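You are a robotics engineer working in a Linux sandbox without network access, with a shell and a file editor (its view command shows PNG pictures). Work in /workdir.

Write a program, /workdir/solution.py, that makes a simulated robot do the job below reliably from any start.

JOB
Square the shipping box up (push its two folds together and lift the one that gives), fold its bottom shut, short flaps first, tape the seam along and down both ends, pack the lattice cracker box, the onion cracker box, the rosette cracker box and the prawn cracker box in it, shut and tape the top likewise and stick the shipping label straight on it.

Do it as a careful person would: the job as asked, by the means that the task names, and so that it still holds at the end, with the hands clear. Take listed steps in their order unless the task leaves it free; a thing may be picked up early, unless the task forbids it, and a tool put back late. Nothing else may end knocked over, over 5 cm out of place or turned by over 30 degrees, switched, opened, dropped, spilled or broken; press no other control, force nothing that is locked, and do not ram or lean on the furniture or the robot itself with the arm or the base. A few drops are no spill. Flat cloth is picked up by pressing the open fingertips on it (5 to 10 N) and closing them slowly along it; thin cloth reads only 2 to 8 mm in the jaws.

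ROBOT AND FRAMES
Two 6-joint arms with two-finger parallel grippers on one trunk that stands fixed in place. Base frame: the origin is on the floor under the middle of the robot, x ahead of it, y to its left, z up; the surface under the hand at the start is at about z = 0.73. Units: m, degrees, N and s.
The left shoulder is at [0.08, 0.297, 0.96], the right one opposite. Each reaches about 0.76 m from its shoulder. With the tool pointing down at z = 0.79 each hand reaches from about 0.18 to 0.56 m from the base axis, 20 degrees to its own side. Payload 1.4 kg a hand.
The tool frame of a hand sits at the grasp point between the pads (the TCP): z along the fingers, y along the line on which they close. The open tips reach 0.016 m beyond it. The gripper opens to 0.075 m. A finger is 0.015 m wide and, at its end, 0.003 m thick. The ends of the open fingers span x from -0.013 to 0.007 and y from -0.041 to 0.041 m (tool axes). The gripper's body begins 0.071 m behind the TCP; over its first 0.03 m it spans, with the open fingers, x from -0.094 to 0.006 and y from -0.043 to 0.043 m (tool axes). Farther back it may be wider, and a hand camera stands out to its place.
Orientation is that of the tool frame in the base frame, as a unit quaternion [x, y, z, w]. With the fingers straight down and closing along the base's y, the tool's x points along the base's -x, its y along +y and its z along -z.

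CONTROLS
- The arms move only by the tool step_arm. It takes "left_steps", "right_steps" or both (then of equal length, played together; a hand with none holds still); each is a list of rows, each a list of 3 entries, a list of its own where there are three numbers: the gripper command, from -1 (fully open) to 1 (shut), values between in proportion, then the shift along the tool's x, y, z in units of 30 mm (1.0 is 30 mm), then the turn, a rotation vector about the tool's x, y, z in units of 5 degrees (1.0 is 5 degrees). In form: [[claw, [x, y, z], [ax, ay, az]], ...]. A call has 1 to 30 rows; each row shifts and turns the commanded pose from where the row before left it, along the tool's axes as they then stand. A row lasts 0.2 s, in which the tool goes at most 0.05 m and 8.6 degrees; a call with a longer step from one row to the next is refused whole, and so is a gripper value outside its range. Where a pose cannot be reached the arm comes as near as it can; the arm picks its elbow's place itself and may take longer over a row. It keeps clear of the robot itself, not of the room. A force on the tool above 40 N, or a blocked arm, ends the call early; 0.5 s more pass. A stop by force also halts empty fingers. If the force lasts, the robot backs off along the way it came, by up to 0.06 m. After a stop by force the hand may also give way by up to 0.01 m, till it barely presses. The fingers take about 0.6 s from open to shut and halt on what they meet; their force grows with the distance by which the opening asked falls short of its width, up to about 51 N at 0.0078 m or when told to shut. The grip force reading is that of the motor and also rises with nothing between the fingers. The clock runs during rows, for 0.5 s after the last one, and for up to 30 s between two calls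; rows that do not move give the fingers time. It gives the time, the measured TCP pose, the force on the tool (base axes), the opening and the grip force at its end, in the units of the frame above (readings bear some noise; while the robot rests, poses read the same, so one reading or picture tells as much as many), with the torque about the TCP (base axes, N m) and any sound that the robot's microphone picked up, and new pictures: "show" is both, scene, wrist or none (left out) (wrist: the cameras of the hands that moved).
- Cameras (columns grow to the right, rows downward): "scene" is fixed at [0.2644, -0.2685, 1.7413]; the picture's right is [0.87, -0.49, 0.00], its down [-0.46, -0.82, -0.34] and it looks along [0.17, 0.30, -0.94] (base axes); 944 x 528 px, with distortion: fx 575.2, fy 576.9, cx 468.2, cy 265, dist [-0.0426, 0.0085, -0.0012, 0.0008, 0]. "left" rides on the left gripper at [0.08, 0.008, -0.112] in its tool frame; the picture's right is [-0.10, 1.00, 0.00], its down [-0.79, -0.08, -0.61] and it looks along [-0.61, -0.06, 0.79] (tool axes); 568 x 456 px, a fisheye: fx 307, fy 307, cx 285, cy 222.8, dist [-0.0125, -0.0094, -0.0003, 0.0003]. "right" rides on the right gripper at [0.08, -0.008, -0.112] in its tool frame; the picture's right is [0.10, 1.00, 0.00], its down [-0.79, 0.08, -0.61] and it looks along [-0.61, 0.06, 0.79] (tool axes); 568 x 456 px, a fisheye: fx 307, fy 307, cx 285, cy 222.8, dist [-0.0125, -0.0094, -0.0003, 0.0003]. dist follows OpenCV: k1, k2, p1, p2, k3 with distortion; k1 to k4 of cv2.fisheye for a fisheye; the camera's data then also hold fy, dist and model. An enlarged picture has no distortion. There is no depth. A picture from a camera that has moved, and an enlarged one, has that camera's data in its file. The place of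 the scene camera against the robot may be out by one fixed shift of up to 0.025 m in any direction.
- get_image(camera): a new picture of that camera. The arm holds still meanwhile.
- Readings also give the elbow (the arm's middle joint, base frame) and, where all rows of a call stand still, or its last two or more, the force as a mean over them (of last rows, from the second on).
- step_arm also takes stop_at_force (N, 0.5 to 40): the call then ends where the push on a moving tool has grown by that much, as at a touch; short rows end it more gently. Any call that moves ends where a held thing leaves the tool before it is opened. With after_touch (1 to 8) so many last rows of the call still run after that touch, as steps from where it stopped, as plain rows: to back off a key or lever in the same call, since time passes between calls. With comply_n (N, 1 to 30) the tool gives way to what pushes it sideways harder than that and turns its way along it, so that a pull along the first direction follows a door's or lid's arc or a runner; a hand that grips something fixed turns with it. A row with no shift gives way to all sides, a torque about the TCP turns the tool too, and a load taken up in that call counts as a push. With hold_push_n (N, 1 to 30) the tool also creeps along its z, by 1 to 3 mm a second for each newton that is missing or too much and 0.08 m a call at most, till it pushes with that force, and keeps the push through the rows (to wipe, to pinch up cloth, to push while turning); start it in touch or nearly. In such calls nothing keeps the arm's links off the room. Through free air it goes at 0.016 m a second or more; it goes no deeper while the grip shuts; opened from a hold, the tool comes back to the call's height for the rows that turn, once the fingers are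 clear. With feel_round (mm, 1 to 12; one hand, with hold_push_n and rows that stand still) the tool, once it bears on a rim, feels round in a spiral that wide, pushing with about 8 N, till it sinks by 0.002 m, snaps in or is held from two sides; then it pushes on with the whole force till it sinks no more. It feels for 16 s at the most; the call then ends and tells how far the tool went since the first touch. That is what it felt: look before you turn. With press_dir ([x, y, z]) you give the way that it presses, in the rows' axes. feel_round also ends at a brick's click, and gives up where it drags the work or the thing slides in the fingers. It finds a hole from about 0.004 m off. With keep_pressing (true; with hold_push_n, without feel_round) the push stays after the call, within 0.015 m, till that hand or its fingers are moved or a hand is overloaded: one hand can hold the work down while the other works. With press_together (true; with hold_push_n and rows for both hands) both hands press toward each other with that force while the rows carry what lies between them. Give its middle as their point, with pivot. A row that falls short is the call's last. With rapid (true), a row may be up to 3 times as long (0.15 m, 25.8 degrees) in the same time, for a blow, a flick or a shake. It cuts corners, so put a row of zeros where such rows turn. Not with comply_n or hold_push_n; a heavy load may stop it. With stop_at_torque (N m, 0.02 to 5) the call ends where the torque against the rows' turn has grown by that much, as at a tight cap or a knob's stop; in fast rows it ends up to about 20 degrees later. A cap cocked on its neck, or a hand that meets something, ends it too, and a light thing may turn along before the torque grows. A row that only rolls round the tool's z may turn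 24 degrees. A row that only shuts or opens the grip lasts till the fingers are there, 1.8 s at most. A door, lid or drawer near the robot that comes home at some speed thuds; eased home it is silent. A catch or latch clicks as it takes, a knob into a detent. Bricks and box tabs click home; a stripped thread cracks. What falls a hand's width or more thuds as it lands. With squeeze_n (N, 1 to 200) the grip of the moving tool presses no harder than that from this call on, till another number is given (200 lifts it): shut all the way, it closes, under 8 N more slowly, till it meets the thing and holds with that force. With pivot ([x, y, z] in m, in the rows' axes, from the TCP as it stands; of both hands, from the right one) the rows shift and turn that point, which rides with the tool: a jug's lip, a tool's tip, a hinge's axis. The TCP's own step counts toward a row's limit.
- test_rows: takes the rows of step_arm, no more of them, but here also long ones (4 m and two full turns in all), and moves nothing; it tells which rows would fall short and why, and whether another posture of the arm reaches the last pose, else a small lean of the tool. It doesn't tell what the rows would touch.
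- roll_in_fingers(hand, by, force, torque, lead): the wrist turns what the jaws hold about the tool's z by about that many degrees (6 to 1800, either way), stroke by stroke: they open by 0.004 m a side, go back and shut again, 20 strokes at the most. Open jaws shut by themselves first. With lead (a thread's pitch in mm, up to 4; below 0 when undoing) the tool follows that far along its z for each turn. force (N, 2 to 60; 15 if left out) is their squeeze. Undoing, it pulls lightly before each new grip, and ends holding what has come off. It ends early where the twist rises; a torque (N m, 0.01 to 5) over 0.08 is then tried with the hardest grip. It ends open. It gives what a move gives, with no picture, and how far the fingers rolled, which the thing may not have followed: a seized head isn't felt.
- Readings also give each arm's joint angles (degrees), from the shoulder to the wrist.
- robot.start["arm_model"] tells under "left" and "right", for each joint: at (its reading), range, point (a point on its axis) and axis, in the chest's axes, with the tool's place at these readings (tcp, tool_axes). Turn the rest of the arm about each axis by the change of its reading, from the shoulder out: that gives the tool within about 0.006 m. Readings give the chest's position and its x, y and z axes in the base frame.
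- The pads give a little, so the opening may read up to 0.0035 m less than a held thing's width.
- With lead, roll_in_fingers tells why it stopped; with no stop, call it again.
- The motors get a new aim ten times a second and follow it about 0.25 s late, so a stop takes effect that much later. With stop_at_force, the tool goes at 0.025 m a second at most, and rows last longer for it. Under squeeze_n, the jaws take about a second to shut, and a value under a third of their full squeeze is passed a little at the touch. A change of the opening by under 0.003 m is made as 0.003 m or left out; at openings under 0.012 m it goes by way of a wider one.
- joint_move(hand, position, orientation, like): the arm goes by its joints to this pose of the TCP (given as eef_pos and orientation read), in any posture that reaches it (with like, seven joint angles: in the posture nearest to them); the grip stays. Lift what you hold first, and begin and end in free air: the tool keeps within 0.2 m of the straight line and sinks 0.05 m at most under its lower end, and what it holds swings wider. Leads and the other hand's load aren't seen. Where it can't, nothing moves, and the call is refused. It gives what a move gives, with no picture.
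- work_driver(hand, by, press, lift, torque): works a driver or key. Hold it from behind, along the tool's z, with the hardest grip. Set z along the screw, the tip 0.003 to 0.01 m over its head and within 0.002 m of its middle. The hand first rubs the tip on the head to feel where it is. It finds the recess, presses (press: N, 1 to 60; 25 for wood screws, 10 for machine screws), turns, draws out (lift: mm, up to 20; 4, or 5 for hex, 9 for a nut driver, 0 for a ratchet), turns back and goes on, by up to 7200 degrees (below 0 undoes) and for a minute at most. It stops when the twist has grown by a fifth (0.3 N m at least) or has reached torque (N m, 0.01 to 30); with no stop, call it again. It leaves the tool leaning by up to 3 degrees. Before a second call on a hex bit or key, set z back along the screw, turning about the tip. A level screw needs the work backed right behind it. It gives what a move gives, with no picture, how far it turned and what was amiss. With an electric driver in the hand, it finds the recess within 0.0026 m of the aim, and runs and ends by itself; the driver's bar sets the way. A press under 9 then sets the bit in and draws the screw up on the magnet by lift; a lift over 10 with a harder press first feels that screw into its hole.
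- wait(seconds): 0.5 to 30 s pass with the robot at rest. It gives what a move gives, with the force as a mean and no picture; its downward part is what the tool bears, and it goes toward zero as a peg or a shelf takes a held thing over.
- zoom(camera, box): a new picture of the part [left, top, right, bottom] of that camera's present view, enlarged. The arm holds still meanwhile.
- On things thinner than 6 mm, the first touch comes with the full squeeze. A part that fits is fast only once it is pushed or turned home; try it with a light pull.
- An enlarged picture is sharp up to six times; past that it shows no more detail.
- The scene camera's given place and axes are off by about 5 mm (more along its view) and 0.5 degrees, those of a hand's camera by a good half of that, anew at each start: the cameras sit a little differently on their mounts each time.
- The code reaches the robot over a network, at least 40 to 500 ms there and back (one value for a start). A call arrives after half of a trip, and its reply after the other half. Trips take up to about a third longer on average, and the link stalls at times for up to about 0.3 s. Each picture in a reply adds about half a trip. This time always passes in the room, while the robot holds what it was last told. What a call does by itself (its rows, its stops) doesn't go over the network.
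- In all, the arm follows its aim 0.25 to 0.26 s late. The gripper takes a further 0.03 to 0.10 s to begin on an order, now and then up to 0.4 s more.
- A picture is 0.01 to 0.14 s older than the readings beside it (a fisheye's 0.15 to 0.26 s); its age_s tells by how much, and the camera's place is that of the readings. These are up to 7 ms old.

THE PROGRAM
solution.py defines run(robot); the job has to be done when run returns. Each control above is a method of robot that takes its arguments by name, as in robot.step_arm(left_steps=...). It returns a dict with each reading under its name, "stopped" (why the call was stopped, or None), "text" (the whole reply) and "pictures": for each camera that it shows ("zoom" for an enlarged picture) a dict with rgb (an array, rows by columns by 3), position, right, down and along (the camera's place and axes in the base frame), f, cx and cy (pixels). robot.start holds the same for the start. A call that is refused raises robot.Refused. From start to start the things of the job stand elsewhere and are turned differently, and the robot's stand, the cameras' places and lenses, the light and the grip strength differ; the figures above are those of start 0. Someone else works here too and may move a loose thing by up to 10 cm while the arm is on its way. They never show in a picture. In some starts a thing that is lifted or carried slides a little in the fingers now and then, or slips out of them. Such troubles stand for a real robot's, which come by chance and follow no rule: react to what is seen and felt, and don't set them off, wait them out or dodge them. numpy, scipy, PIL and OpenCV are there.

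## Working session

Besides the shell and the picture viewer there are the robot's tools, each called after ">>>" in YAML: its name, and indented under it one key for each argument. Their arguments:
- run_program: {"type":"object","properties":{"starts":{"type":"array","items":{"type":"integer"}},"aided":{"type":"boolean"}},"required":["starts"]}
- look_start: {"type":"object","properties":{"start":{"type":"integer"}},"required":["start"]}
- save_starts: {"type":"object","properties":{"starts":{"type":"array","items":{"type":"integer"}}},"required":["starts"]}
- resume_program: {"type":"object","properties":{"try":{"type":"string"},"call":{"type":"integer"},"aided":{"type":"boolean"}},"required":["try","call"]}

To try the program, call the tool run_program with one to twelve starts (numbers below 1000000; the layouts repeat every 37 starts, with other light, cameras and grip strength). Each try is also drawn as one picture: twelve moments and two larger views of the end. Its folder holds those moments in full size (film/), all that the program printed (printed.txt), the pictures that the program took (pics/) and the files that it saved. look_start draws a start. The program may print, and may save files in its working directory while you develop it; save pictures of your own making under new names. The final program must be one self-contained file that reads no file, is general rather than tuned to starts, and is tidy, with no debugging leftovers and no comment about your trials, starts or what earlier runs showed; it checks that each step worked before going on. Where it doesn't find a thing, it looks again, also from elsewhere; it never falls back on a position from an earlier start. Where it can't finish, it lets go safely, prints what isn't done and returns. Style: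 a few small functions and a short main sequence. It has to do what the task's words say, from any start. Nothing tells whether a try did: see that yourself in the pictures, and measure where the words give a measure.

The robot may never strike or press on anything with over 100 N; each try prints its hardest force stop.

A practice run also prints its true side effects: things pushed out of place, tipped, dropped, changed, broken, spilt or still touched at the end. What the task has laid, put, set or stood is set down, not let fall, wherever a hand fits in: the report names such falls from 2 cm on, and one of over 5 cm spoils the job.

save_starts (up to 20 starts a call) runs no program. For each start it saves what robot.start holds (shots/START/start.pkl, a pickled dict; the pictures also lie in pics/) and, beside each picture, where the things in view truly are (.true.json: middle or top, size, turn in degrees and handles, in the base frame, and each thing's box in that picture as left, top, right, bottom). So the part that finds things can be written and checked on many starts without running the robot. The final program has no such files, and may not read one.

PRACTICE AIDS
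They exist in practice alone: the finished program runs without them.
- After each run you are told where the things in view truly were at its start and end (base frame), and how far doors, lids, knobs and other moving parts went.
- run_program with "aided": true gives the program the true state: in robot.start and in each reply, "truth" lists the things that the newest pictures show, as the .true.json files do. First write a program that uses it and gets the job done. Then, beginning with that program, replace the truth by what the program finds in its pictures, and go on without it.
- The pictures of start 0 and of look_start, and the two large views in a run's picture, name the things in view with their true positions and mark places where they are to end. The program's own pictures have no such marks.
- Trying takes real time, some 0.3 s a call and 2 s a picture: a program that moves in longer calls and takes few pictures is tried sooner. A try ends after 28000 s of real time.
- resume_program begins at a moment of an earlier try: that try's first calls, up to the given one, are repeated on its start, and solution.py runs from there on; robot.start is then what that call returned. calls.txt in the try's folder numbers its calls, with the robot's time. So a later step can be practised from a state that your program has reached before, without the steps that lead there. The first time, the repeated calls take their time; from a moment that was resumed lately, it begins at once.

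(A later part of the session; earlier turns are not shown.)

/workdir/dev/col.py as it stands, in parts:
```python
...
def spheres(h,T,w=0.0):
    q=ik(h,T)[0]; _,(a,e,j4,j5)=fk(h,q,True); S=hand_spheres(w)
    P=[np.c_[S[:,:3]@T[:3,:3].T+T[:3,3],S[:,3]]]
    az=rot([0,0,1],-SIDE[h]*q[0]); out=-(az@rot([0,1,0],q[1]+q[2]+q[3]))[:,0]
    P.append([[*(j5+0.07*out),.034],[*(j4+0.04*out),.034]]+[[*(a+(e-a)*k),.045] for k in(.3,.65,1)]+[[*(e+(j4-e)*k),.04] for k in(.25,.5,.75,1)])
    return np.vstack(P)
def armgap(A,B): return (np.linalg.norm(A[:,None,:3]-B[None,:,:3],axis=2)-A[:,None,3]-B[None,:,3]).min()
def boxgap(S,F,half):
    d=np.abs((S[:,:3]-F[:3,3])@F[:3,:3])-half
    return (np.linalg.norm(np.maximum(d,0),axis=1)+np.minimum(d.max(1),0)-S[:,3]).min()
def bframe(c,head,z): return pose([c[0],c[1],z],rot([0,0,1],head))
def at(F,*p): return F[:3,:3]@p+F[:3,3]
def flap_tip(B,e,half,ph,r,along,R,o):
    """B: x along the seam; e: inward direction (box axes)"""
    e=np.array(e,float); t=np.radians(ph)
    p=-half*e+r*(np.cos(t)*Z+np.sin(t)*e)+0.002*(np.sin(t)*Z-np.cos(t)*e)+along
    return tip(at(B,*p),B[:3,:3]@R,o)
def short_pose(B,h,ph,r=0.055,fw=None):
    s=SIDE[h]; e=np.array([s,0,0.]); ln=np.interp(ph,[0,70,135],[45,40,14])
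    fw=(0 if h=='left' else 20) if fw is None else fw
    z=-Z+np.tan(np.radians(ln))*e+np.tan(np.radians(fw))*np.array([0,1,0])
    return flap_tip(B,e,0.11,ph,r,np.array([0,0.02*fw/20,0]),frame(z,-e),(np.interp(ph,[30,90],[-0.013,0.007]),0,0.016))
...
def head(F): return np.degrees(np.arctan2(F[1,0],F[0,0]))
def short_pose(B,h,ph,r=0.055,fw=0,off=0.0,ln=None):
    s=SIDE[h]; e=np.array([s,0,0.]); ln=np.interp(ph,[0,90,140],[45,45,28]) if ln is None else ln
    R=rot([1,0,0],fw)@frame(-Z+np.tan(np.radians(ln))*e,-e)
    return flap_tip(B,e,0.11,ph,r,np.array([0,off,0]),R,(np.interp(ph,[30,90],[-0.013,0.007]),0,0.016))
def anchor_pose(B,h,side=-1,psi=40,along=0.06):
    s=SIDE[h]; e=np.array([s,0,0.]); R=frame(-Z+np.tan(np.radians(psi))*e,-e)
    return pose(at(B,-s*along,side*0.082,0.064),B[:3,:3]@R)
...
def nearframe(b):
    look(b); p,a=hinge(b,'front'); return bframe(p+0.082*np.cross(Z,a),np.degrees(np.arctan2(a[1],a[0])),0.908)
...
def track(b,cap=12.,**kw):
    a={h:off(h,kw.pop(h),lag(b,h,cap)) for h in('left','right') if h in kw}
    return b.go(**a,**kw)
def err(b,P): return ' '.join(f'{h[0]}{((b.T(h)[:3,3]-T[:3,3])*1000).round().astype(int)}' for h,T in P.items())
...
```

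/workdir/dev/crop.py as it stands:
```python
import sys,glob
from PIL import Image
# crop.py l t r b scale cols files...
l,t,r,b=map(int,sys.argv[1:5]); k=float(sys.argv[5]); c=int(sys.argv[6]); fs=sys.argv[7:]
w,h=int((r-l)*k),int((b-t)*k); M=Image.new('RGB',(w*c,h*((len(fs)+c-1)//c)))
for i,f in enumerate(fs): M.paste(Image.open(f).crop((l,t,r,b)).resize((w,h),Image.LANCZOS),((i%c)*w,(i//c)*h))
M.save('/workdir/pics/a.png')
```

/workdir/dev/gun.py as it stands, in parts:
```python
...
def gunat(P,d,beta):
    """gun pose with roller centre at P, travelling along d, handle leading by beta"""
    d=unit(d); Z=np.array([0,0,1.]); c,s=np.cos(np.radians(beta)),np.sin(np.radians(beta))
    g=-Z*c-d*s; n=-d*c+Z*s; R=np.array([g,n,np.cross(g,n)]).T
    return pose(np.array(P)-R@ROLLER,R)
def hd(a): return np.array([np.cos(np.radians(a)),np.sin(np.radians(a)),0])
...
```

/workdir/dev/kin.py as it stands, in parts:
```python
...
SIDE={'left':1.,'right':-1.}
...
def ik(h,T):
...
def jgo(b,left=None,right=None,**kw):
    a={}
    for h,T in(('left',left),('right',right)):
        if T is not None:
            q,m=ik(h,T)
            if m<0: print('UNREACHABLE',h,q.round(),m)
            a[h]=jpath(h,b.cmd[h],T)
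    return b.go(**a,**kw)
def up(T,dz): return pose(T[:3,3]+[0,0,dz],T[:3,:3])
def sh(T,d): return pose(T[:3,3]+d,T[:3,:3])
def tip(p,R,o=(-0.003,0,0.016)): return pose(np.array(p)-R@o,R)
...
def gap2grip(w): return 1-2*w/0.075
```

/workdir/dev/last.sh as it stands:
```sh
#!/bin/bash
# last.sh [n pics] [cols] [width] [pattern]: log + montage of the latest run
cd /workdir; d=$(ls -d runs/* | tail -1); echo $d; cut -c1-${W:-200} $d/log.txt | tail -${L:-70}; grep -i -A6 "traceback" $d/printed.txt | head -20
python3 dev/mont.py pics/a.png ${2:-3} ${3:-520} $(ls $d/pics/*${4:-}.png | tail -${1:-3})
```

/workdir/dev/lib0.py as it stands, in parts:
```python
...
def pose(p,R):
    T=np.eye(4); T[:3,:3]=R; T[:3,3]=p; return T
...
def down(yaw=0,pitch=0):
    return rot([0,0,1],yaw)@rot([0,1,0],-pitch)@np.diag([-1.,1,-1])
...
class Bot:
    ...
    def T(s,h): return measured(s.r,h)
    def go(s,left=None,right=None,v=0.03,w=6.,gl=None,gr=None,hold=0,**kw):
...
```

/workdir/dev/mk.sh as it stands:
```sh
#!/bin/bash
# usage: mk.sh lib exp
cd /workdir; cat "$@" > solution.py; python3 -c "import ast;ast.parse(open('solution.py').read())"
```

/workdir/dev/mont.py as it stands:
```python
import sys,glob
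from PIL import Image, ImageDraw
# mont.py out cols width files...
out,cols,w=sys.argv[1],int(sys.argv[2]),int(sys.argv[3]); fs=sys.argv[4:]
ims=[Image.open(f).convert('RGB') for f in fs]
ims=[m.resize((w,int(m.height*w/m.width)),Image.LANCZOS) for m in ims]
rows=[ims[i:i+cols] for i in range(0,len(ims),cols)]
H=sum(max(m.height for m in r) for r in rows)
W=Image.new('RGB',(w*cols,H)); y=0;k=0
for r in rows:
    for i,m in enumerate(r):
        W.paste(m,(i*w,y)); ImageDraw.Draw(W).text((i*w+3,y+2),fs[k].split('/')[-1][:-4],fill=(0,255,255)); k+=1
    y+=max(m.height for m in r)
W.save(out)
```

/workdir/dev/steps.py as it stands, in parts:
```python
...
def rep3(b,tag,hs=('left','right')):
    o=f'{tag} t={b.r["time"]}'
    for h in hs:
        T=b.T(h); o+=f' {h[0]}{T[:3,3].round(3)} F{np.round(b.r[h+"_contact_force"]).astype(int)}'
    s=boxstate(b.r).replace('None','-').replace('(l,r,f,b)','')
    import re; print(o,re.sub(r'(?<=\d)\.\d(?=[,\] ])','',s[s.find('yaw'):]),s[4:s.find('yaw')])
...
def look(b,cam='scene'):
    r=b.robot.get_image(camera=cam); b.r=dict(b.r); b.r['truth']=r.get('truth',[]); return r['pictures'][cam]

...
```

View /workdir/pics/a.png

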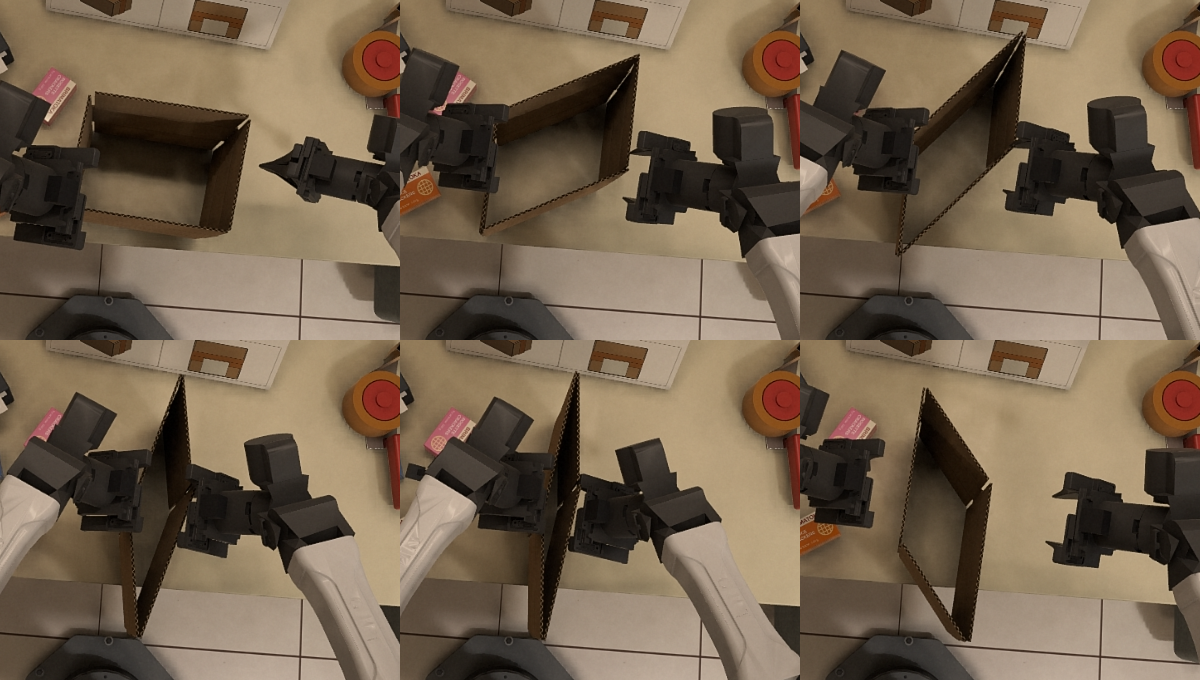

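```bash
cd /workdir
cat >> dev/col.py <<'EOF'
def two_pose(B,h,ph,side=-1):
    return short_pose(B,h,ph,np.interp(ph,[0,60,140],[0.060,0.064,0.055]),off=side*np.interp(ph,[45,80],[0.022,0]),fw=np.interp(ph,[45,90],[12,4]),ln=np.interp(ph,[0,60,100,140],[28,38,38,28]))
def fold_short(b,B,h,A,show=(),top=140):
    o='left' if h=='right' else 'right'; e=SIDE[h]*B[:3,0]
    S=lambda ph: two_pose(B,h,ph)
    jgo(b,**{h:sh(S(0),-0.09*e),'g'+h[0]:gap2grip(0.062)}); b.go(**{h:sh(S(0),-0.02*e)},v=0.015)
    for ph in(0,10,20,32,45,60,75,90,115,top):
        P={h:S(ph),o:A}; track(b,**P,v=0.01,**({'show':'scene'} if ph in show else {})); rep3(b,f'{ph} {err(b,P)}')
    b.go(**{h:[S(110),S(80),S(50),sh(S(30),-0.05*e+0.01*Z)],o:[A]*4},v=0.015,show='scene'); rep3(b,'back')
EOF
cat > dev/e24.py <<'EOF'
def run(robot):
    b=Bot(robot,'038_start25'); A=anchor_pose(bframe((0.468,-0.03),-96,0.908),'left'); b.go(left=[up(b.cmd['left'],0.02),up(A,0.02),up(A,-0.003)])
    B=nearframe(b); print(B[:3,3],head(B))
    fold_short(b,B,'right',b.T('left'),show=(20,45,90,140))
    for k in(5,15): b.r=robot.wait(seconds=k); look(b); rep3(b,'wait',[])
EOF
cat > /tmp/c1.py <<'EOF'
import os; os.chdir('/tmp')
exec(''.join(open('/workdir/dev/'+f).read()+'\n' for f in('lib0.py','kin.py','gun.py','steps.py','col.py')))
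print=builtins.print
B=bframe((0.468,-0.03),-96,0.908); long=[(B@pose([0,s*0.08,0.04],np.eye(3)),[0.11,0.002,0.044]) for s in(-1,1)]
for h,o in(('right','left'),('left','right')):
  SA=spheres(o,anchor_pose(B,o)); print(ik(h,sh(two_pose(B,h,0),-0.09*SIDE[h]*B[:3,0]))[1])
  for ph in(0,20,45,60,75,90,140):
    P=two_pose(B,h,ph); S=spheres(h,P,0.062)
    print(ph,round(ik(h,P)[1]),'%.3f'%armgap(S,SA),'%.3f'%min(boxgap(S,*o) for o in long),end=', ')
EOF
python3 /tmp/c1.py; dev/mk.sh dev/lib0.py dev/kin.py dev/gun.py dev/steps.py dev/col.py dev/e24.py
```

```text
30.826776442332815
0 37 0.121 0.018, 20 40 0.106 0.017, 45 47 0.086 0.008, 60 47 0.078 0.017, 75 46 0.073 0.025, 90 45 0.072 0.028, 140 45 0.079 0.025, 24.679628669987068
0 30 0.121 0.018, 20 33 0.106 0.017, 45 39 0.086 0.008, 60 39 0.078 0.017, 75 36 0.073 0.025, 90 34 0.072 0.028, 140 35 0.079 0.025, 
```

>>> resume_program:
  try: "038_start25"
  call: 38
  aided: true

```text
start 25: the program ran to its end; ended at 135 s after 20 calls; force stops 0; side effects: order carton front bottom is still touched; picture: runs/043_start25/film.png
truly, at the start (base frame, m): shipping box middle [0.487, -0.078, 0.732], turned -96.0 degrees; lattice cracker box middle [0.438, 0.198, 0.749], turned -59.0 degrees; shipping box inside top [0.443, -0.074, 0.813], turned -96.0 degrees; onion cracker box middle [0.428, 0.38, 0.749], turned -116.0 degrees; rosette cracker box middle [0.608, 0.143, 0.749], turned 148.0 degrees; prawn cracker box middle [0.547, 0.274, 0.749], turned -74.0 degrees; shipping label middle [0.665, 0.283, 0.805], turned -54.0 degrees; shipping box left bottom flap middle [0.403, -0.04, 0.738], turned to 0.0 degrees (shut 90.0, open 0.0); shipping box front bottom flap middle [0.396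, -0.069, 0.732], turned to 0.0 degrees (shut 90.0, open 0.0); shipping box back bottom flap middle [0.381, -0.229, 0.741], turned to 0.0 degrees (shut 90.0, open 0.0); shipping box left wall middle [0.49, -0.048, 0.738], turned to 2.0 degrees (shut 90.0, open 0.0); shipping box back wall middle [0.472, -0.238, 0.741], turned to 178.0 degrees (shut 90.0, open 0.0); label feeder middle [0.686, 0.298, 0.767], turned -54.0 degrees; shipping box left top flap middle [0.577, -0.057, 0.738], turned to 0.0 degrees (shut 90.0, open 0.0); shipping box front top flap middle [0.578, -0.087, 0.732], turned to 0.0 degrees (shut 90.0, open 0.0); shipping box back top flap middle [0.562, -0.247, 0.741], turned to 0.0 degrees (shut 90.0, open 0.0)
truly, at the end (base frame, m): shipping box middle [0.382, -0.027, 0.862], turned -97.0 degrees; lattice cracker box middle [0.438, 0.198, 0.749], turned -59.0 degrees; shipping box inside top [0.463, -0.037, 0.907], turned -97.0 degrees; onion cracker box middle [0.428, 0.38, 0.749], turned -116.0 degrees; rosette cracker box middle [0.612, 0.147, 0.749], turned 149.0 degrees; prawn cracker box middle [0.547, 0.274, 0.749], turned -74.0 degrees; shipping label middle [0.665, 0.283, 0.805], turned -54.0 degrees; shipping box front bottom flap middle [0.383, -0.028, 0.954], turned to 1.1 degrees (shut 90.0, open 0.0); shipping box left bottom flap middle [0.476, 0.071, 0.949], turned to -1.1 degrees (shut 90.0, open 0.0); shipping box right bottom flap middle [0.457, -0.112, 0.916], turned to 79.2 degrees (shut 90.0, open 0.0); shipping box right wall middle [0.45, -0.151, 0.862], turned to 87.4 degrees (shut 90.0, open 0.0); shipping box left wall middle [0.476, 0.071, 0.862], turned to 87.4 degrees (shut 90.0, open 0.0); shipping box back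 bottom flap middle [0.545, -0.053, 0.953], turned to -1.4 degrees (shut 90.0, open 0.0); shipping box back wall middle [0.544, -0.053, 0.861], turned to 92.6 degrees (shut 90.0, open 0.0); shipping box right top flap middle [0.449, -0.151, 0.775], turned to 0.8 degrees (shut 90.0, open 0.0); shipping box front top flap middle [0.382, -0.027, 0.771], turned to 0.7 degrees (shut 90.0, open 0.0)
truly, parts that move: shipping box left bottom flap turns from 90 (shut) to 0 (open) degrees: 0 at the start, -1.1 to 0 on the way, -1.1 at the end; shipping box front bottom flap turns from 90 (shut) to 0 (open) degrees: 0 at the start, 0 to 1.8 on the way, 1.1 at the end; shipping box back bottom flap turns from 90 (shut) to 0 (open) degrees: 0 at the start, -2.8 to 0.7 on the way, -1.4 at the end; shipping box left wall turns from 90 (shut) to 0 (open) degrees: 2 at the start, 2 to 88.1 on the way, 87.4 at the end; shipping box back wall turns from 90 (shut) to 0 (open) degrees: 178 at the start, 91.9 to 178 on the way, 92.6 at the end; shipping box left top flap turns from 90 (shut) to 0 (open) degrees: 0 at the start, -1.3 to 0 on the way, -1.3 at the end; shipping box front top flap turns from 90 (shut) to 0 (open) degrees: 0 at the start, -1.2 to 0.7 on the way, 0.7 at the end; shipping box back top flap turns from 90 (shut) to 0 (open) degrees: 0 at the start, 0 to 1 on the way, 1 at the end
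```

```bash
cd /workdir; W=230 dev/last.sh 1; python3 dev/crop.py 380 100 780 440 1.0 3 $(ls $(ls -d runs/* | tail -1)/pics/*scene.png | tail -8 | head -6)
```

```text
runs/043_start25
[ 0.4657 -0.0314  0.908 ] -95.14276455788425
0 r[-3 -2 -1] l[1 2 0] t=94.2 l[0.394 0.036 0.977] F[1 1 2] r[ 0.427 -0.162  0.975] F[-3 -2 -1] yaw -95 tilt 90 wall 77 bot [-1, 7, 1, 0] top [-, 0, 0, -] [0.387, -0.022, 0.862] 
10 r[ 5 -3  2] l[ 1  1 -1] t=95.6 l[0.394 0.035 0.976] F[0 0 3] r[ 0.436 -0.152  0.978] F[-3 -3 -1] yaw -94 tilt 90 wall 83 bot [-1, 7, 1, 0] top [-, 0, 0, -] [0.387, -0.022, 0.862] 
20 r[ 3 -4  3] l[ 1  2 -1] t=96.8 l[0.393 0.036 0.976] F[0 2 1] r[ 0.436 -0.143  0.976] F[ 0 -3  1] yaw -94 tilt 90 wall 86 bot [-1, 11, 1, 0] top [-, 0, 0, -] [0.387, -0.021, 0.862] 
32 r[ 0 -9  1] l[ 1  3 -1] t=98.2 l[0.394 0.037 0.976] F[0 4 2] r[ 0.433 -0.136  0.969] F[ 0 -7  2] yaw -94 tilt 90 wall 86 bot [-1, 18, 1, 0] top [-, 0, 0, -] [0.387, -0.02, 0.861] 
45 r[ 4 -6  1] l[ 1  6 -1] t=99.7 l[0.394 0.04  0.976] F[1 6 3] r[ 0.439 -0.118  0.963] F[ 2 -8  3] yaw -94 tilt 90 wall 85 bot [-1, 37, 1, -0] top [-, 0, 0, -] [0.388, -0.016, 0.861] 
60 r[-3 -8  4] l[ 1  9 -1] t=101.3 l[0.394 0.043 0.976] F[-1  7  0] r[ 0.443 -0.105  0.956] F[ -2 -12   6] yaw -95 tilt 90 wall 84 bot [-1, 49, 1, -2] top [-, 0, 0, -] [0.388, -0.013, 0.861] 
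75 r[-8 20 -5] l[-2  3 -1] t=102.7 l[0.39  0.037 0.976] F[-1  4  0] r[ 0.447 -0.069  0.934] F[-3 -3  1] yaw -94 tilt 90 wall 88 bot [-1, 84, 1, -1] top [-, 0, 0, -] [0.384, -0.018, 0.862] 
90 r[-6 21  6] l[-2  1 -1] t=104.2 l[0.39  0.035 0.976] F[-1  2  1] r[ 0.454 -0.064  0.933] F[-1  0  2] yaw -94 tilt 90 wall 87 bot [-1, 85, 1, -1] top [-, 0, 0, -] [0.385, -0.02, 0.861] 
115 r[ 0 17 16] l[ 3 -6  0] t=106.2 l[0.395 0.029 0.977] F[-1  0  1] r[ 0.459 -0.074  0.918] F[-2  0  4] yaw -95 tilt 90 wall 87 bot [-1, 94, 0, -1] top [-, 0, -1, -] [0.39, -0.028, 0.861] 
140 r[14  1  3] l[ 0 -6  0] t=108.1 l[0.392 0.028 0.977] F[ 0 -2 -2] r[ 0.472 -0.104  0.888] F[1 3 5] yaw -97 tilt 90 wall 87 bot [-1, 126, 0, -1] top [-, 0, -, 1] [0.383, -0.03, 0.862] 
back t=112.1 l[0.391 0.031 0.977] F[-1  0  0] r[ 0.432 -0.177  0.976] F[3 1 1] yaw -97 tilt 90 wall 87 bot [-1, 79, 1, -1] top [-, 0, 0, -] [0.381, -0.028, 0.862] 
wait t=118.1 yaw -97 tilt 90 wall 87 bot [-1, 79, 1, -1] top [-, 0, 0, -] [0.381, -0.028, 0.862] 
wait t=134.4 yaw -97 tilt 90 wall 87 bot [-1, 79, 1, -1] top [-, 0, 0, -] [0.382, -0.027, 0.862] 
```

View /workdir/pics/a.png

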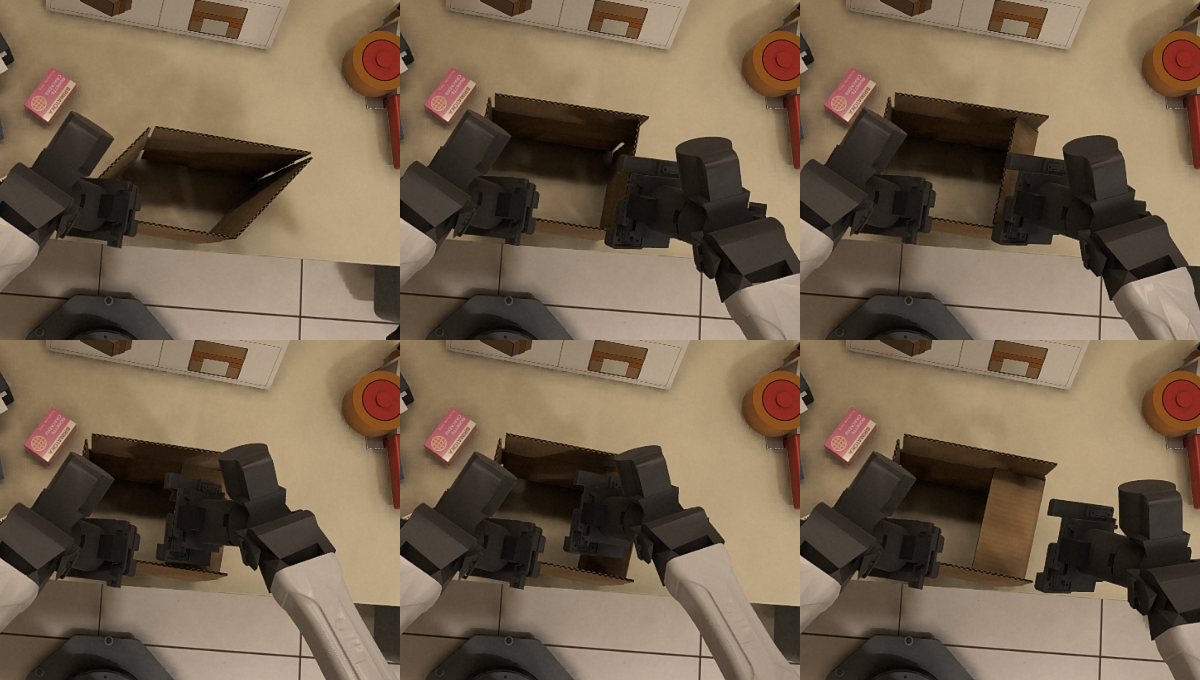

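```bash
cd /workdir
tail -8 runs/043_start25/calls.txt
cat >> dev/col.py <<'EOF'
def far_pose(B,ph,r=0.06,along=-0.07,yaw=15,pit=50):
    return flap_tip(B,[0,-1,0],0.082,ph,r,np.array([along,0,0.004]),down(yaw,pit),(0.005,0,0.016))
def near_pose(B,ph,along=-0.02):
    ln=np.interp(ph,[0,60],[22,42])
    return flap_tip(B,[0,1,0],0.082,ph,np.interp(ph,[0,50],[0.055,0.06]),np.array([along,0,0.004]),down(90,ln),(np.interp(ph,[30,90],[-0.013,0.007]),0,0.016))
def hold_pose(B,z=0.0,along=-0.07,pit=45):
    return tip(at(B,along,0,0.008+z),B[:3,:3]@down(0,pit),(0.007,0,0.016))
EOF
cat > dev/e25.py <<'EOF'
def run(robot):
    b=Bot(robot,'043_start25'); B=nearframe(b); a,c=B[:3,0],B[:3,1]
    A=anchor_pose(B,'right',along=0.07); b.go(right=[sh(A,0.05*Z+0.04*a),A],gr=-0.6,v=0.02); track(b,right=A); b.go(gr=1,hold=2); print(b.r['right_grip_width'])
    b.go(gl=-0.6,hold=2); b.go(left=sh(b.cmd['left'],0.055*Z-0.05*a)); b.go(left=sh(two_pose(B,'left',0),-0.07*a+0.04*Z)); rep3(b,'swap')
    B=nearframe(b); A=b.T('right'); fold_short(b,B,'left',A,show=(45,),top=150)
    B=nearframe(b); a,c=B[:3,0],B[:3,1]
    b.go(left=[sh(far_pose(B,-25),-0.07*a+0.01*Z),far_pose(B,-25)],gl=1,v=0.02)
    for ph in(0,15,30,45,60,75,90,100):
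        P=dict(left=far_pose(B,ph),right=A); track(b,**P,v=0.01,**({'show':'scene'} if ph in(45,100) else {})); rep3(b,f'far {ph} {err(b,P)}')
    b.go(left=[far_pose(B,ph) for ph in(70,40,10)],right=[A]*3,v=0.02); rep3(b,'farback')
    B=nearframe(b); a,c=B[:3,0],B[:3,1]
    K=tip(at(B,-0.04,0.086,-0.02),B[:3,:3]@down(5,55),(0,0,0.016))
    b.go(left=[sh(K,0.02*c+0.05*Z),sh(K,0.012*c)],gr=-0.6,v=0.02); track(b,left=K)
    b.go(right=[sh(A,0.055*Z+0.04*a),sh(near_pose(B,0),-0.05*c+0.05*Z),sh(near_pose(B,0),-0.025*c)],gr=-0.9)
    for ph in(0,15,30,45,60,75,90,100):
        P=dict(right=near_pose(B,ph),left=K); track(b,**P,v=0.01,**({'show':'scene'} if ph in(45,100) else {})); rep3(b,f'near {ph} {err(b,P)}')
    b.go(right=[near_pose(B,70),near_pose(B,40),sh(near_pose(B,20),-0.03*c+0.03*Z)],left=[K,sh(K,0.02*c),sh(K,0.03*c+0.08*Z)],v=0.02)
    jgo(b,right=pose([0.25,-0.35,1.0],down(0,20))); B=nearframe(b); rep3(b,'roof')
    b.go(left=hold_pose(B,0.08),gl=-0.9)
    for z in(0.05,0.03,0.012,0,-0.01):
        P=dict(left=hold_pose(B,z)); track(b,**P,v=0.01); rep3(b,f'hold {z} {err(b,P)}',['left'])
    look(b)
EOF
dev/mk.sh dev/lib0.py dev/kin.py dev/gun.py dev/steps.py dev/col.py dev/e25.py
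```

```text
51 104.2 s step_arm
52 106.2 s step_arm
53 108.1 s step_arm
54 112.1 s step_arm
55 118.1 s wait
56 118.4 s get_image
57 134.4 s wait
58 134.8 s get_image
```

>>> resume_program:
  try: "043_start25"
  call: 54
  aided: true

```text
start 25: the program crashed; ended at 149 s after 23 calls; force stops 0; side effects: order carton front bottom is still touched; picture: runs/044_start25/film.png
truly, at the start (base frame, m): shipping box middle [0.487, -0.078, 0.732], turned -96.0 degrees; lattice cracker box middle [0.438, 0.198, 0.749], turned -59.0 degrees; shipping box inside top [0.443, -0.074, 0.813], turned -96.0 degrees; onion cracker box middle [0.428, 0.38, 0.749], turned -116.0 degrees; rosette cracker box middle [0.608, 0.143, 0.749], turned 148.0 degrees; prawn cracker box middle [0.547, 0.274, 0.749], turned -74.0 degrees; shipping label middle [0.665, 0.283, 0.805], turned -54.0 degrees; shipping box left bottom flap middle [0.403, -0.04, 0.738], turned to 0.0 degrees (shut 90.0, open 0.0); shipping box front bottom flap middle [0.396, -0.069, 0.732], turned to 0.0 degrees (shut 90.0, open 0.0); shipping box back bottom flap middle [0.381, -0.229, 0.741], turned to 0.0 degrees (shut 90.0, open 0.0); shipping box left wall middle [0.49, -0.048, 0.738], turned to 2.0 degrees (shut 90.0, open 0.0); shipping box back wall middle [0.472, -0.238, 0.741], turned to 178.0 degrees (shut 90.0, open 0.0); label feeder middle [0.686, 0.298, 0.767], turned -54.0 degrees; shipping box left top flap middle [0.577, -0.057, 0.738], turned to 0.0 degrees (shut 90.0, open 0.0); shipping box front top flap middle [0.578, -0.087, 0.732], turned to 0.0 degrees (shut 90.0, open 0.0); shipping box back top flap middle [0.562, -0.247, 0.741], turned to 0.0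 degrees (shut 90.0, open 0.0)
truly, at the end (base frame, m): shipping box middle [0.378, -0.022, 0.862], turned -96.0 degrees; lattice cracker box middle [0.438, 0.198, 0.749], turned -59.0 degrees; shipping box inside top [0.459, -0.032, 0.907], turned -96.0 degrees; onion cracker box middle [0.428, 0.38, 0.749], turned -116.0 degrees; rosette cracker box middle [0.612, 0.147, 0.749], turned 149.0 degrees; prawn cracker box middle [0.547, 0.274, 0.749], turned -74.0 degrees; shipping label middle [0.665, 0.283, 0.805], turned -54.0 degrees; shipping box front bottom flap middle [0.377, -0.023, 0.953], turned to -0.7 degrees (shut 90.0, open 0.0); shipping box right bottom flap middle [0.452, -0.109, 0.924], turned to 67.5 degrees (shut 90.0, open 0.0); shipping box left bottom flap middle [0.465, 0.037, 0.9], turned to 103.4 degrees (shut 90.0, open 0.0); shipping box left wall middle [0.471, 0.076, 0.863], turned to 87.5 degrees (shut 90.0, open 0.0); shipping box right wall middle [0.446, -0.146, 0.861], turned to 87.5 degrees (shut 90.0, open 0.0); shipping box back bottom flap middle [0.541, -0.048, 0.953], turned to -1.4 degrees (shut 90.0, open 0.0); shipping box left top flap middle [0.471, 0.078, 0.775], turned to -1.2 degrees (shut 90.0, open 0.0); shipping box back wall middle [0.54, -0.047, 0.862], turned to 92.5 degrees (shut 90.0, open 0.0); shipping box front top flap middle [0.378, -0.022, 0.771], turned to 0.4 degrees (shut 90.0, open 0.0)
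truly, parts that move: shipping box left bottom flap turns from 90 (shut) to 0 (open) degrees: 0 at the start, -1.1 to 146.1 on the way, 103.4 at the end; shipping box front bottom flap turns from 90 (shut) to 0 (open) degrees: 0 at the start, -1.2 to 1.8 on the way, -0.7 at the end; shipping box back bottom flap turns from 90 (shut) to 0 (open) degrees: 0 at the start, -2.8 to 0.7 on the way, -1.4 at the end; shipping box left wall turns from 90 (shut) to 0 (open) degrees: 2 at the start, 2 to 88.1 on the way, 87.5 at the end; shipping box back wall turns from 90 (shut) to 0 (open) degrees: 178 at the start, 91.9 to 178 on the way, 92.5 at the end; shipping box left top flap turns from 90 (shut) to 0 (open) degrees: 0 at the start, -1.3 to 0 on the way, -1.2 at the end; shipping box front top flap turns from 90 (shut) to 0 (open) degrees: 0 at the start, -1.2 to 0.7 on the way, 0.4 at the end; shipping box back top flap turns from 90 (shut) to 0 (open) degrees: 0 at the start, 0 to 1 on the way, 1 at the end
Traceback (most recent call last):
  File "solution.py", line 411, in run
    b.go(left=[sh(far_pose(B,-25),-0.07*a+0.01*Z),far_pose(B,-25)],gl=1,v=0.02)
    ~~~~^^^^^^^^^^^^^^^^^^^^^^^^^^^^^^^^^^^^^^^^^^^^^^^^^^^^^^^^^^^^^^^^^^^^^^^
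  File "solution.py", line 47, in go
    A=seq[h][-1]; seq[h]+=[within(h,lerp(A,paths[h][i],(k+1)/m)) for k in range(m)]
                           ~~~~~~^^^^^^^^^^^^^^^^^^^^^^^^^^^^^^^
  File "solution.py", line 188, in within
    assert m>-12,('unreachable',h,q.round(),m)
           ^^^^^
AssertionError: ('unreachable', 'left', array([ 11.,  63.,  14.,  81.,  44., -61.]), np.float64(-23.022081853655717))
```

```bash
cd /workdir; W=230 dev/last.sh 1 | sed 's/ top \[[^]]*\]//; s/tilt 90 //'; python3 dev/crop.py 380 100 780 440 0.9 4 $(ls $(ls -d runs/* | tail -1)/pics/*scene.png | tail -12)
```

```text
runs/044_start25
0.0027
swap t=123.7 l[0.46  0.161 1.022] F[0 0 0] r[ 0.372 -0.096  0.969] F[-1  1  1] yaw -98 wall 87 bot [-1, 79, -0, -1] [0.381, -0.027, 0.862] 
0 l[ 0  0 -2] r[0 0 0] t=130.0 l[0.456 0.095 0.974] F[0 1 0] r[ 0.372 -0.096  0.969] F[ 0 -1 -2] yaw -97 wall 87 bot [-0, 79, -0, -1] [0.381, -0.027, 0.861] 
10 l[1 6 0] r[0 0 0] t=131.2 l[0.455 0.091 0.975] F[-1  1  0] r[ 0.372 -0.096  0.969] F[ 2 -1  0] yaw -97 wall 87 bot [2, 79, -0, -1] [0.381, -0.027, 0.861] 
20 l[1 4 2] r[0 0 0] t=132.5 l[0.454 0.079 0.975] F[-2  3  0] r[ 0.372 -0.096  0.969] F[1 0 3] yaw -98 wall 87 bot [9, 79, -0, -1] [0.381, -0.027, 0.862] 
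32 l[6 9 3] r[ 0 -1  0] t=133.7 l[0.458 0.071 0.971] F[0 5 3] r[ 0.372 -0.097  0.969] F[ 2 -3  3] yaw -98 wall 87 bot [13, 79, -0, -1] [0.381, -0.028, 0.861] 
45 l[11 17  0] r[ 0 -2  0] t=135.3 l[0.46  0.065 0.962] F[0 8 4] r[ 0.372 -0.098  0.969] F[ 0 -5  2] yaw -98 wall 87 bot [23, 79, -0, -1] [0.381, -0.029, 0.861] 
60 l[ 0 12 -1] r[-1 -2  0] t=137.1 l[0.457 0.043 0.951] F[0 9 3] r[ 0.372 -0.098  0.969] F[-2 -4  3] yaw -98 wall 87 bot [58, 78, -0, -1] [0.381, -0.03, 0.861] 
75 l[-6 -3  7] r[ 0 -3  0] t=138.3 l[0.459 0.018 0.947] F[-2  9  6] r[ 0.372 -0.1    0.969] F[ 1 -7  3] yaw -98 wall 87 bot [76, 67, -0, -1] [0.382, -0.031, 0.861] 
90 l[ -7 -24   4] r[ 0 -3  0] t=139.8 l[ 0.461 -0.008  0.931] F[-3  2  1] r[ 0.372 -0.099  0.969] F[-2 -3  3] yaw -98 wall 87 bot [92, 67, -0, -1] [0.382, -0.031, 0.861] 
115 l[ -3 -19   8] r[-2  6  0] t=141.6 l[0.466 0.003 0.911] F[ 0 -1  4] r[ 0.37  -0.09   0.969] F[-1  1  0] yaw -97 wall 87 bot [107, 67, -1, -1] [0.379, -0.021, 0.861] 
150 l[-2 -9 -3] r[-1  3  0] t=143.7 l[0.47  0.034 0.875] F[ 0 -3  3] r[ 0.371 -0.093  0.969] F[-2  1  1] yaw -96 wall 86 bot [146, 67, -1, -1] [0.378, -0.022, 0.862] 
back t=147.7 l[0.459 0.111 0.975] F[ 0 -1  0] r[ 0.371 -0.094  0.969] F[0 0 0] yaw -96 wall 87 bot [103, 67, -0, -1] [0.378, -0.022, 0.862] 
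  clamp left [ 12.  56.  26.  77.  46. -64.] -3
Traceback (most recent call last):
  File "solution.py", line 411, in run
    b.go(left=[sh(far_pose(B,-25),-0.07*a+0.01*Z),far_pose(B,-25)],gl=1,v=0.02)
```

View /workdir/pics/a.png

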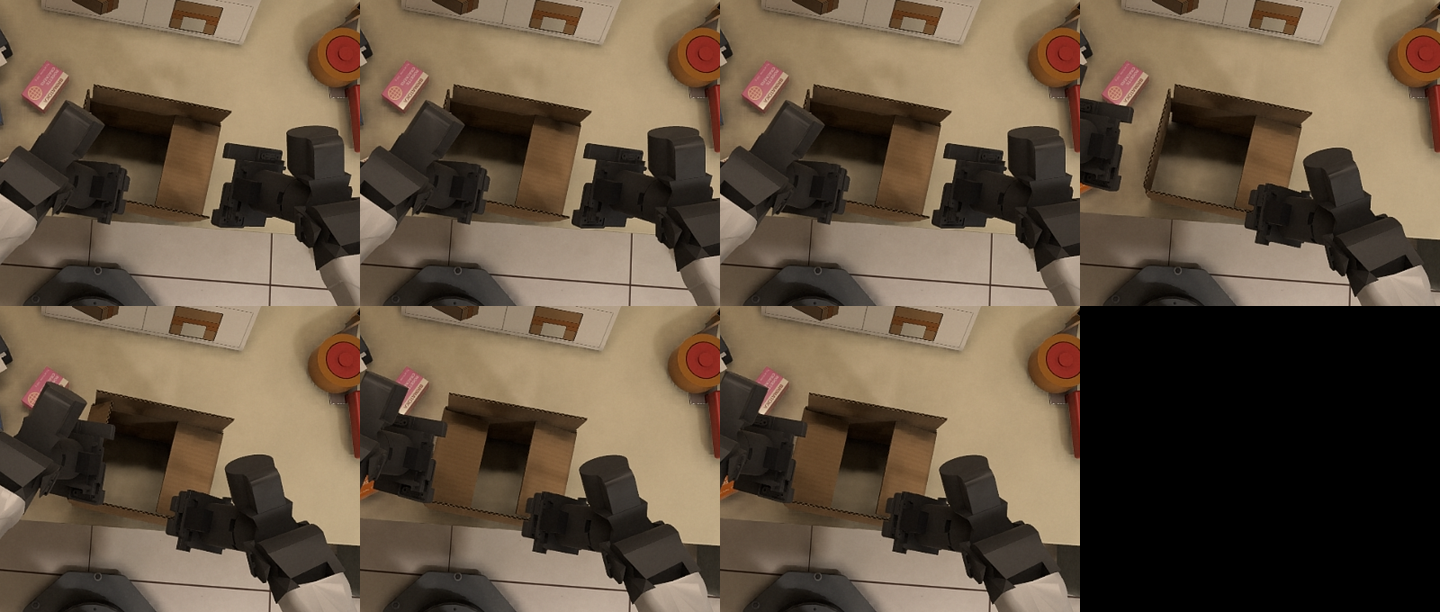

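```bash
cd /workdir; tail -4 runs/044_start25/calls.txt; cat > /tmp/hd.py <<'EOF'
import os; os.chdir('/tmp')
exec(''.join(open('/workdir/dev/'+f).read()+'\n' for f in('lib0.py','kin.py','gun.py','steps.py','col.py')))
print=builtins.print
def mg(h,T): return round(ik(h,T)[1])
EOF
cat > /tmp/c1.py <<'EOF'
exec(open('/tmp/hd.py').read())
for B in(bframe((0.46,-0.032),-96,0.908),bframe((0.46,-0.02),-75,0.908)):
  a,c=B[:3,0],B[:3,1]
  for yaw,pit in((15,50),(30,55),(40,55),(40,62)):
    print(yaw,pit,[mg('left',far_pose(B,p,yaw=yaw,pit=pit,along=-0.08)) for p in(-25,0,45,90)],mg('left',sh(far_pose(B,-25,yaw=yaw,pit=pit),-0.07*a)))
  K=tip(at(B,-0.04,0.086,-0.02),B[:3,:3]@down(5,55),(0,0,0.016)); print('K',mg('left',K),mg('left',sh(K,0.02*c+0.05*Z)),[mg('right',near_pose(B,p)) for p in(0,45,90)],[mg('left',hold_pose(B,z)) for z in(0,0.08)])
  print([round(armgap(spheres('left',K),spheres('right',near_pose(B,p),0.07)),3) for p in(0,45,90)])
  H=pose([0.04,0,-0.004],down(180,-25))
  for name,P,be in(('start',(0.122,0,-0.05),0),('edge',(0.122,0,0.01),5),('mid',(0,0,0.022),20),('end',(-0.11,0,0.022),45),('wall',(-0.122,0,-0.05),55),('cut',(-0.122,0,-0.05),25)):
    T=gunat(at(B,*P),-a,be)@H; print('  ',name,ik('right',T)[0].round(),mg('right',T),'gap %.3f'%armgap(spheres('right',T,0.02),spheres('left',hold_pose(B),0.07)))
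EOF
python3 /tmp/c1.py
```

```text
74 141.6 s step_arm
75 143.7 s step_arm
76 147.7 s step_arm
77 148.2 s get_image
15 50 [-19, 13, 41, 46] -19
30 55 [35, 45, 52, 52] 37
40 55 [44, 52, 61, 62] 47
40 62 [56, 56, 58, 58] 50
K 21 -23 [20, 39, 52] [32, 12]
[np.float64(0.068), np.float64(0.066), np.float64(0.046)]
   start [ 26. -11. 121.   9. 119.  15.] 54 gap 0.188
   edge [ 30.  -7. 103.  25. 124.  13.] 54 gap 0.189
   mid [ 51.  33.  48.  56. 147.  20.] 19 gap 0.041
   end [ 62.  66.  14.  90. 162.  31.] -159 gap -0.030
   wall [ 64.  76.  14.  93. 166.  35.] -186 gap 0.010
   cut [ 59.  64.  14.  72. 154.  31.] -65 gap -0.056
15 50 [49, 56, 59, 60] 51
30 55 [66, 68, 63, 54] 60
40 55 [69, 73, 62, 52] 69
40 62 [68, 63, 53, 44] 60
K 48 47 [29, 52, 66] [55, 41]
[np.float64(0.098), np.float64(0.072), np.float64(0.046)]
   start [ 17.  -1. 113.   3.  91.   1.] 62 gap 0.188
   edge [21. -1. 99. 17. 98. -2.] 70 gap 0.189
   mid [ 50.  17.  76.  29. 130.  -1.] 47 gap 0.044
   end [ 69.  62.  14.  60. 156.  -4.] -52 gap -0.048
   wall [ 72.  74.  14.  53. 162.  -9.] -55 gap -0.008
   cut [ 64.  43.  52.  35. 143.   7.] 23 gap -0.041
```

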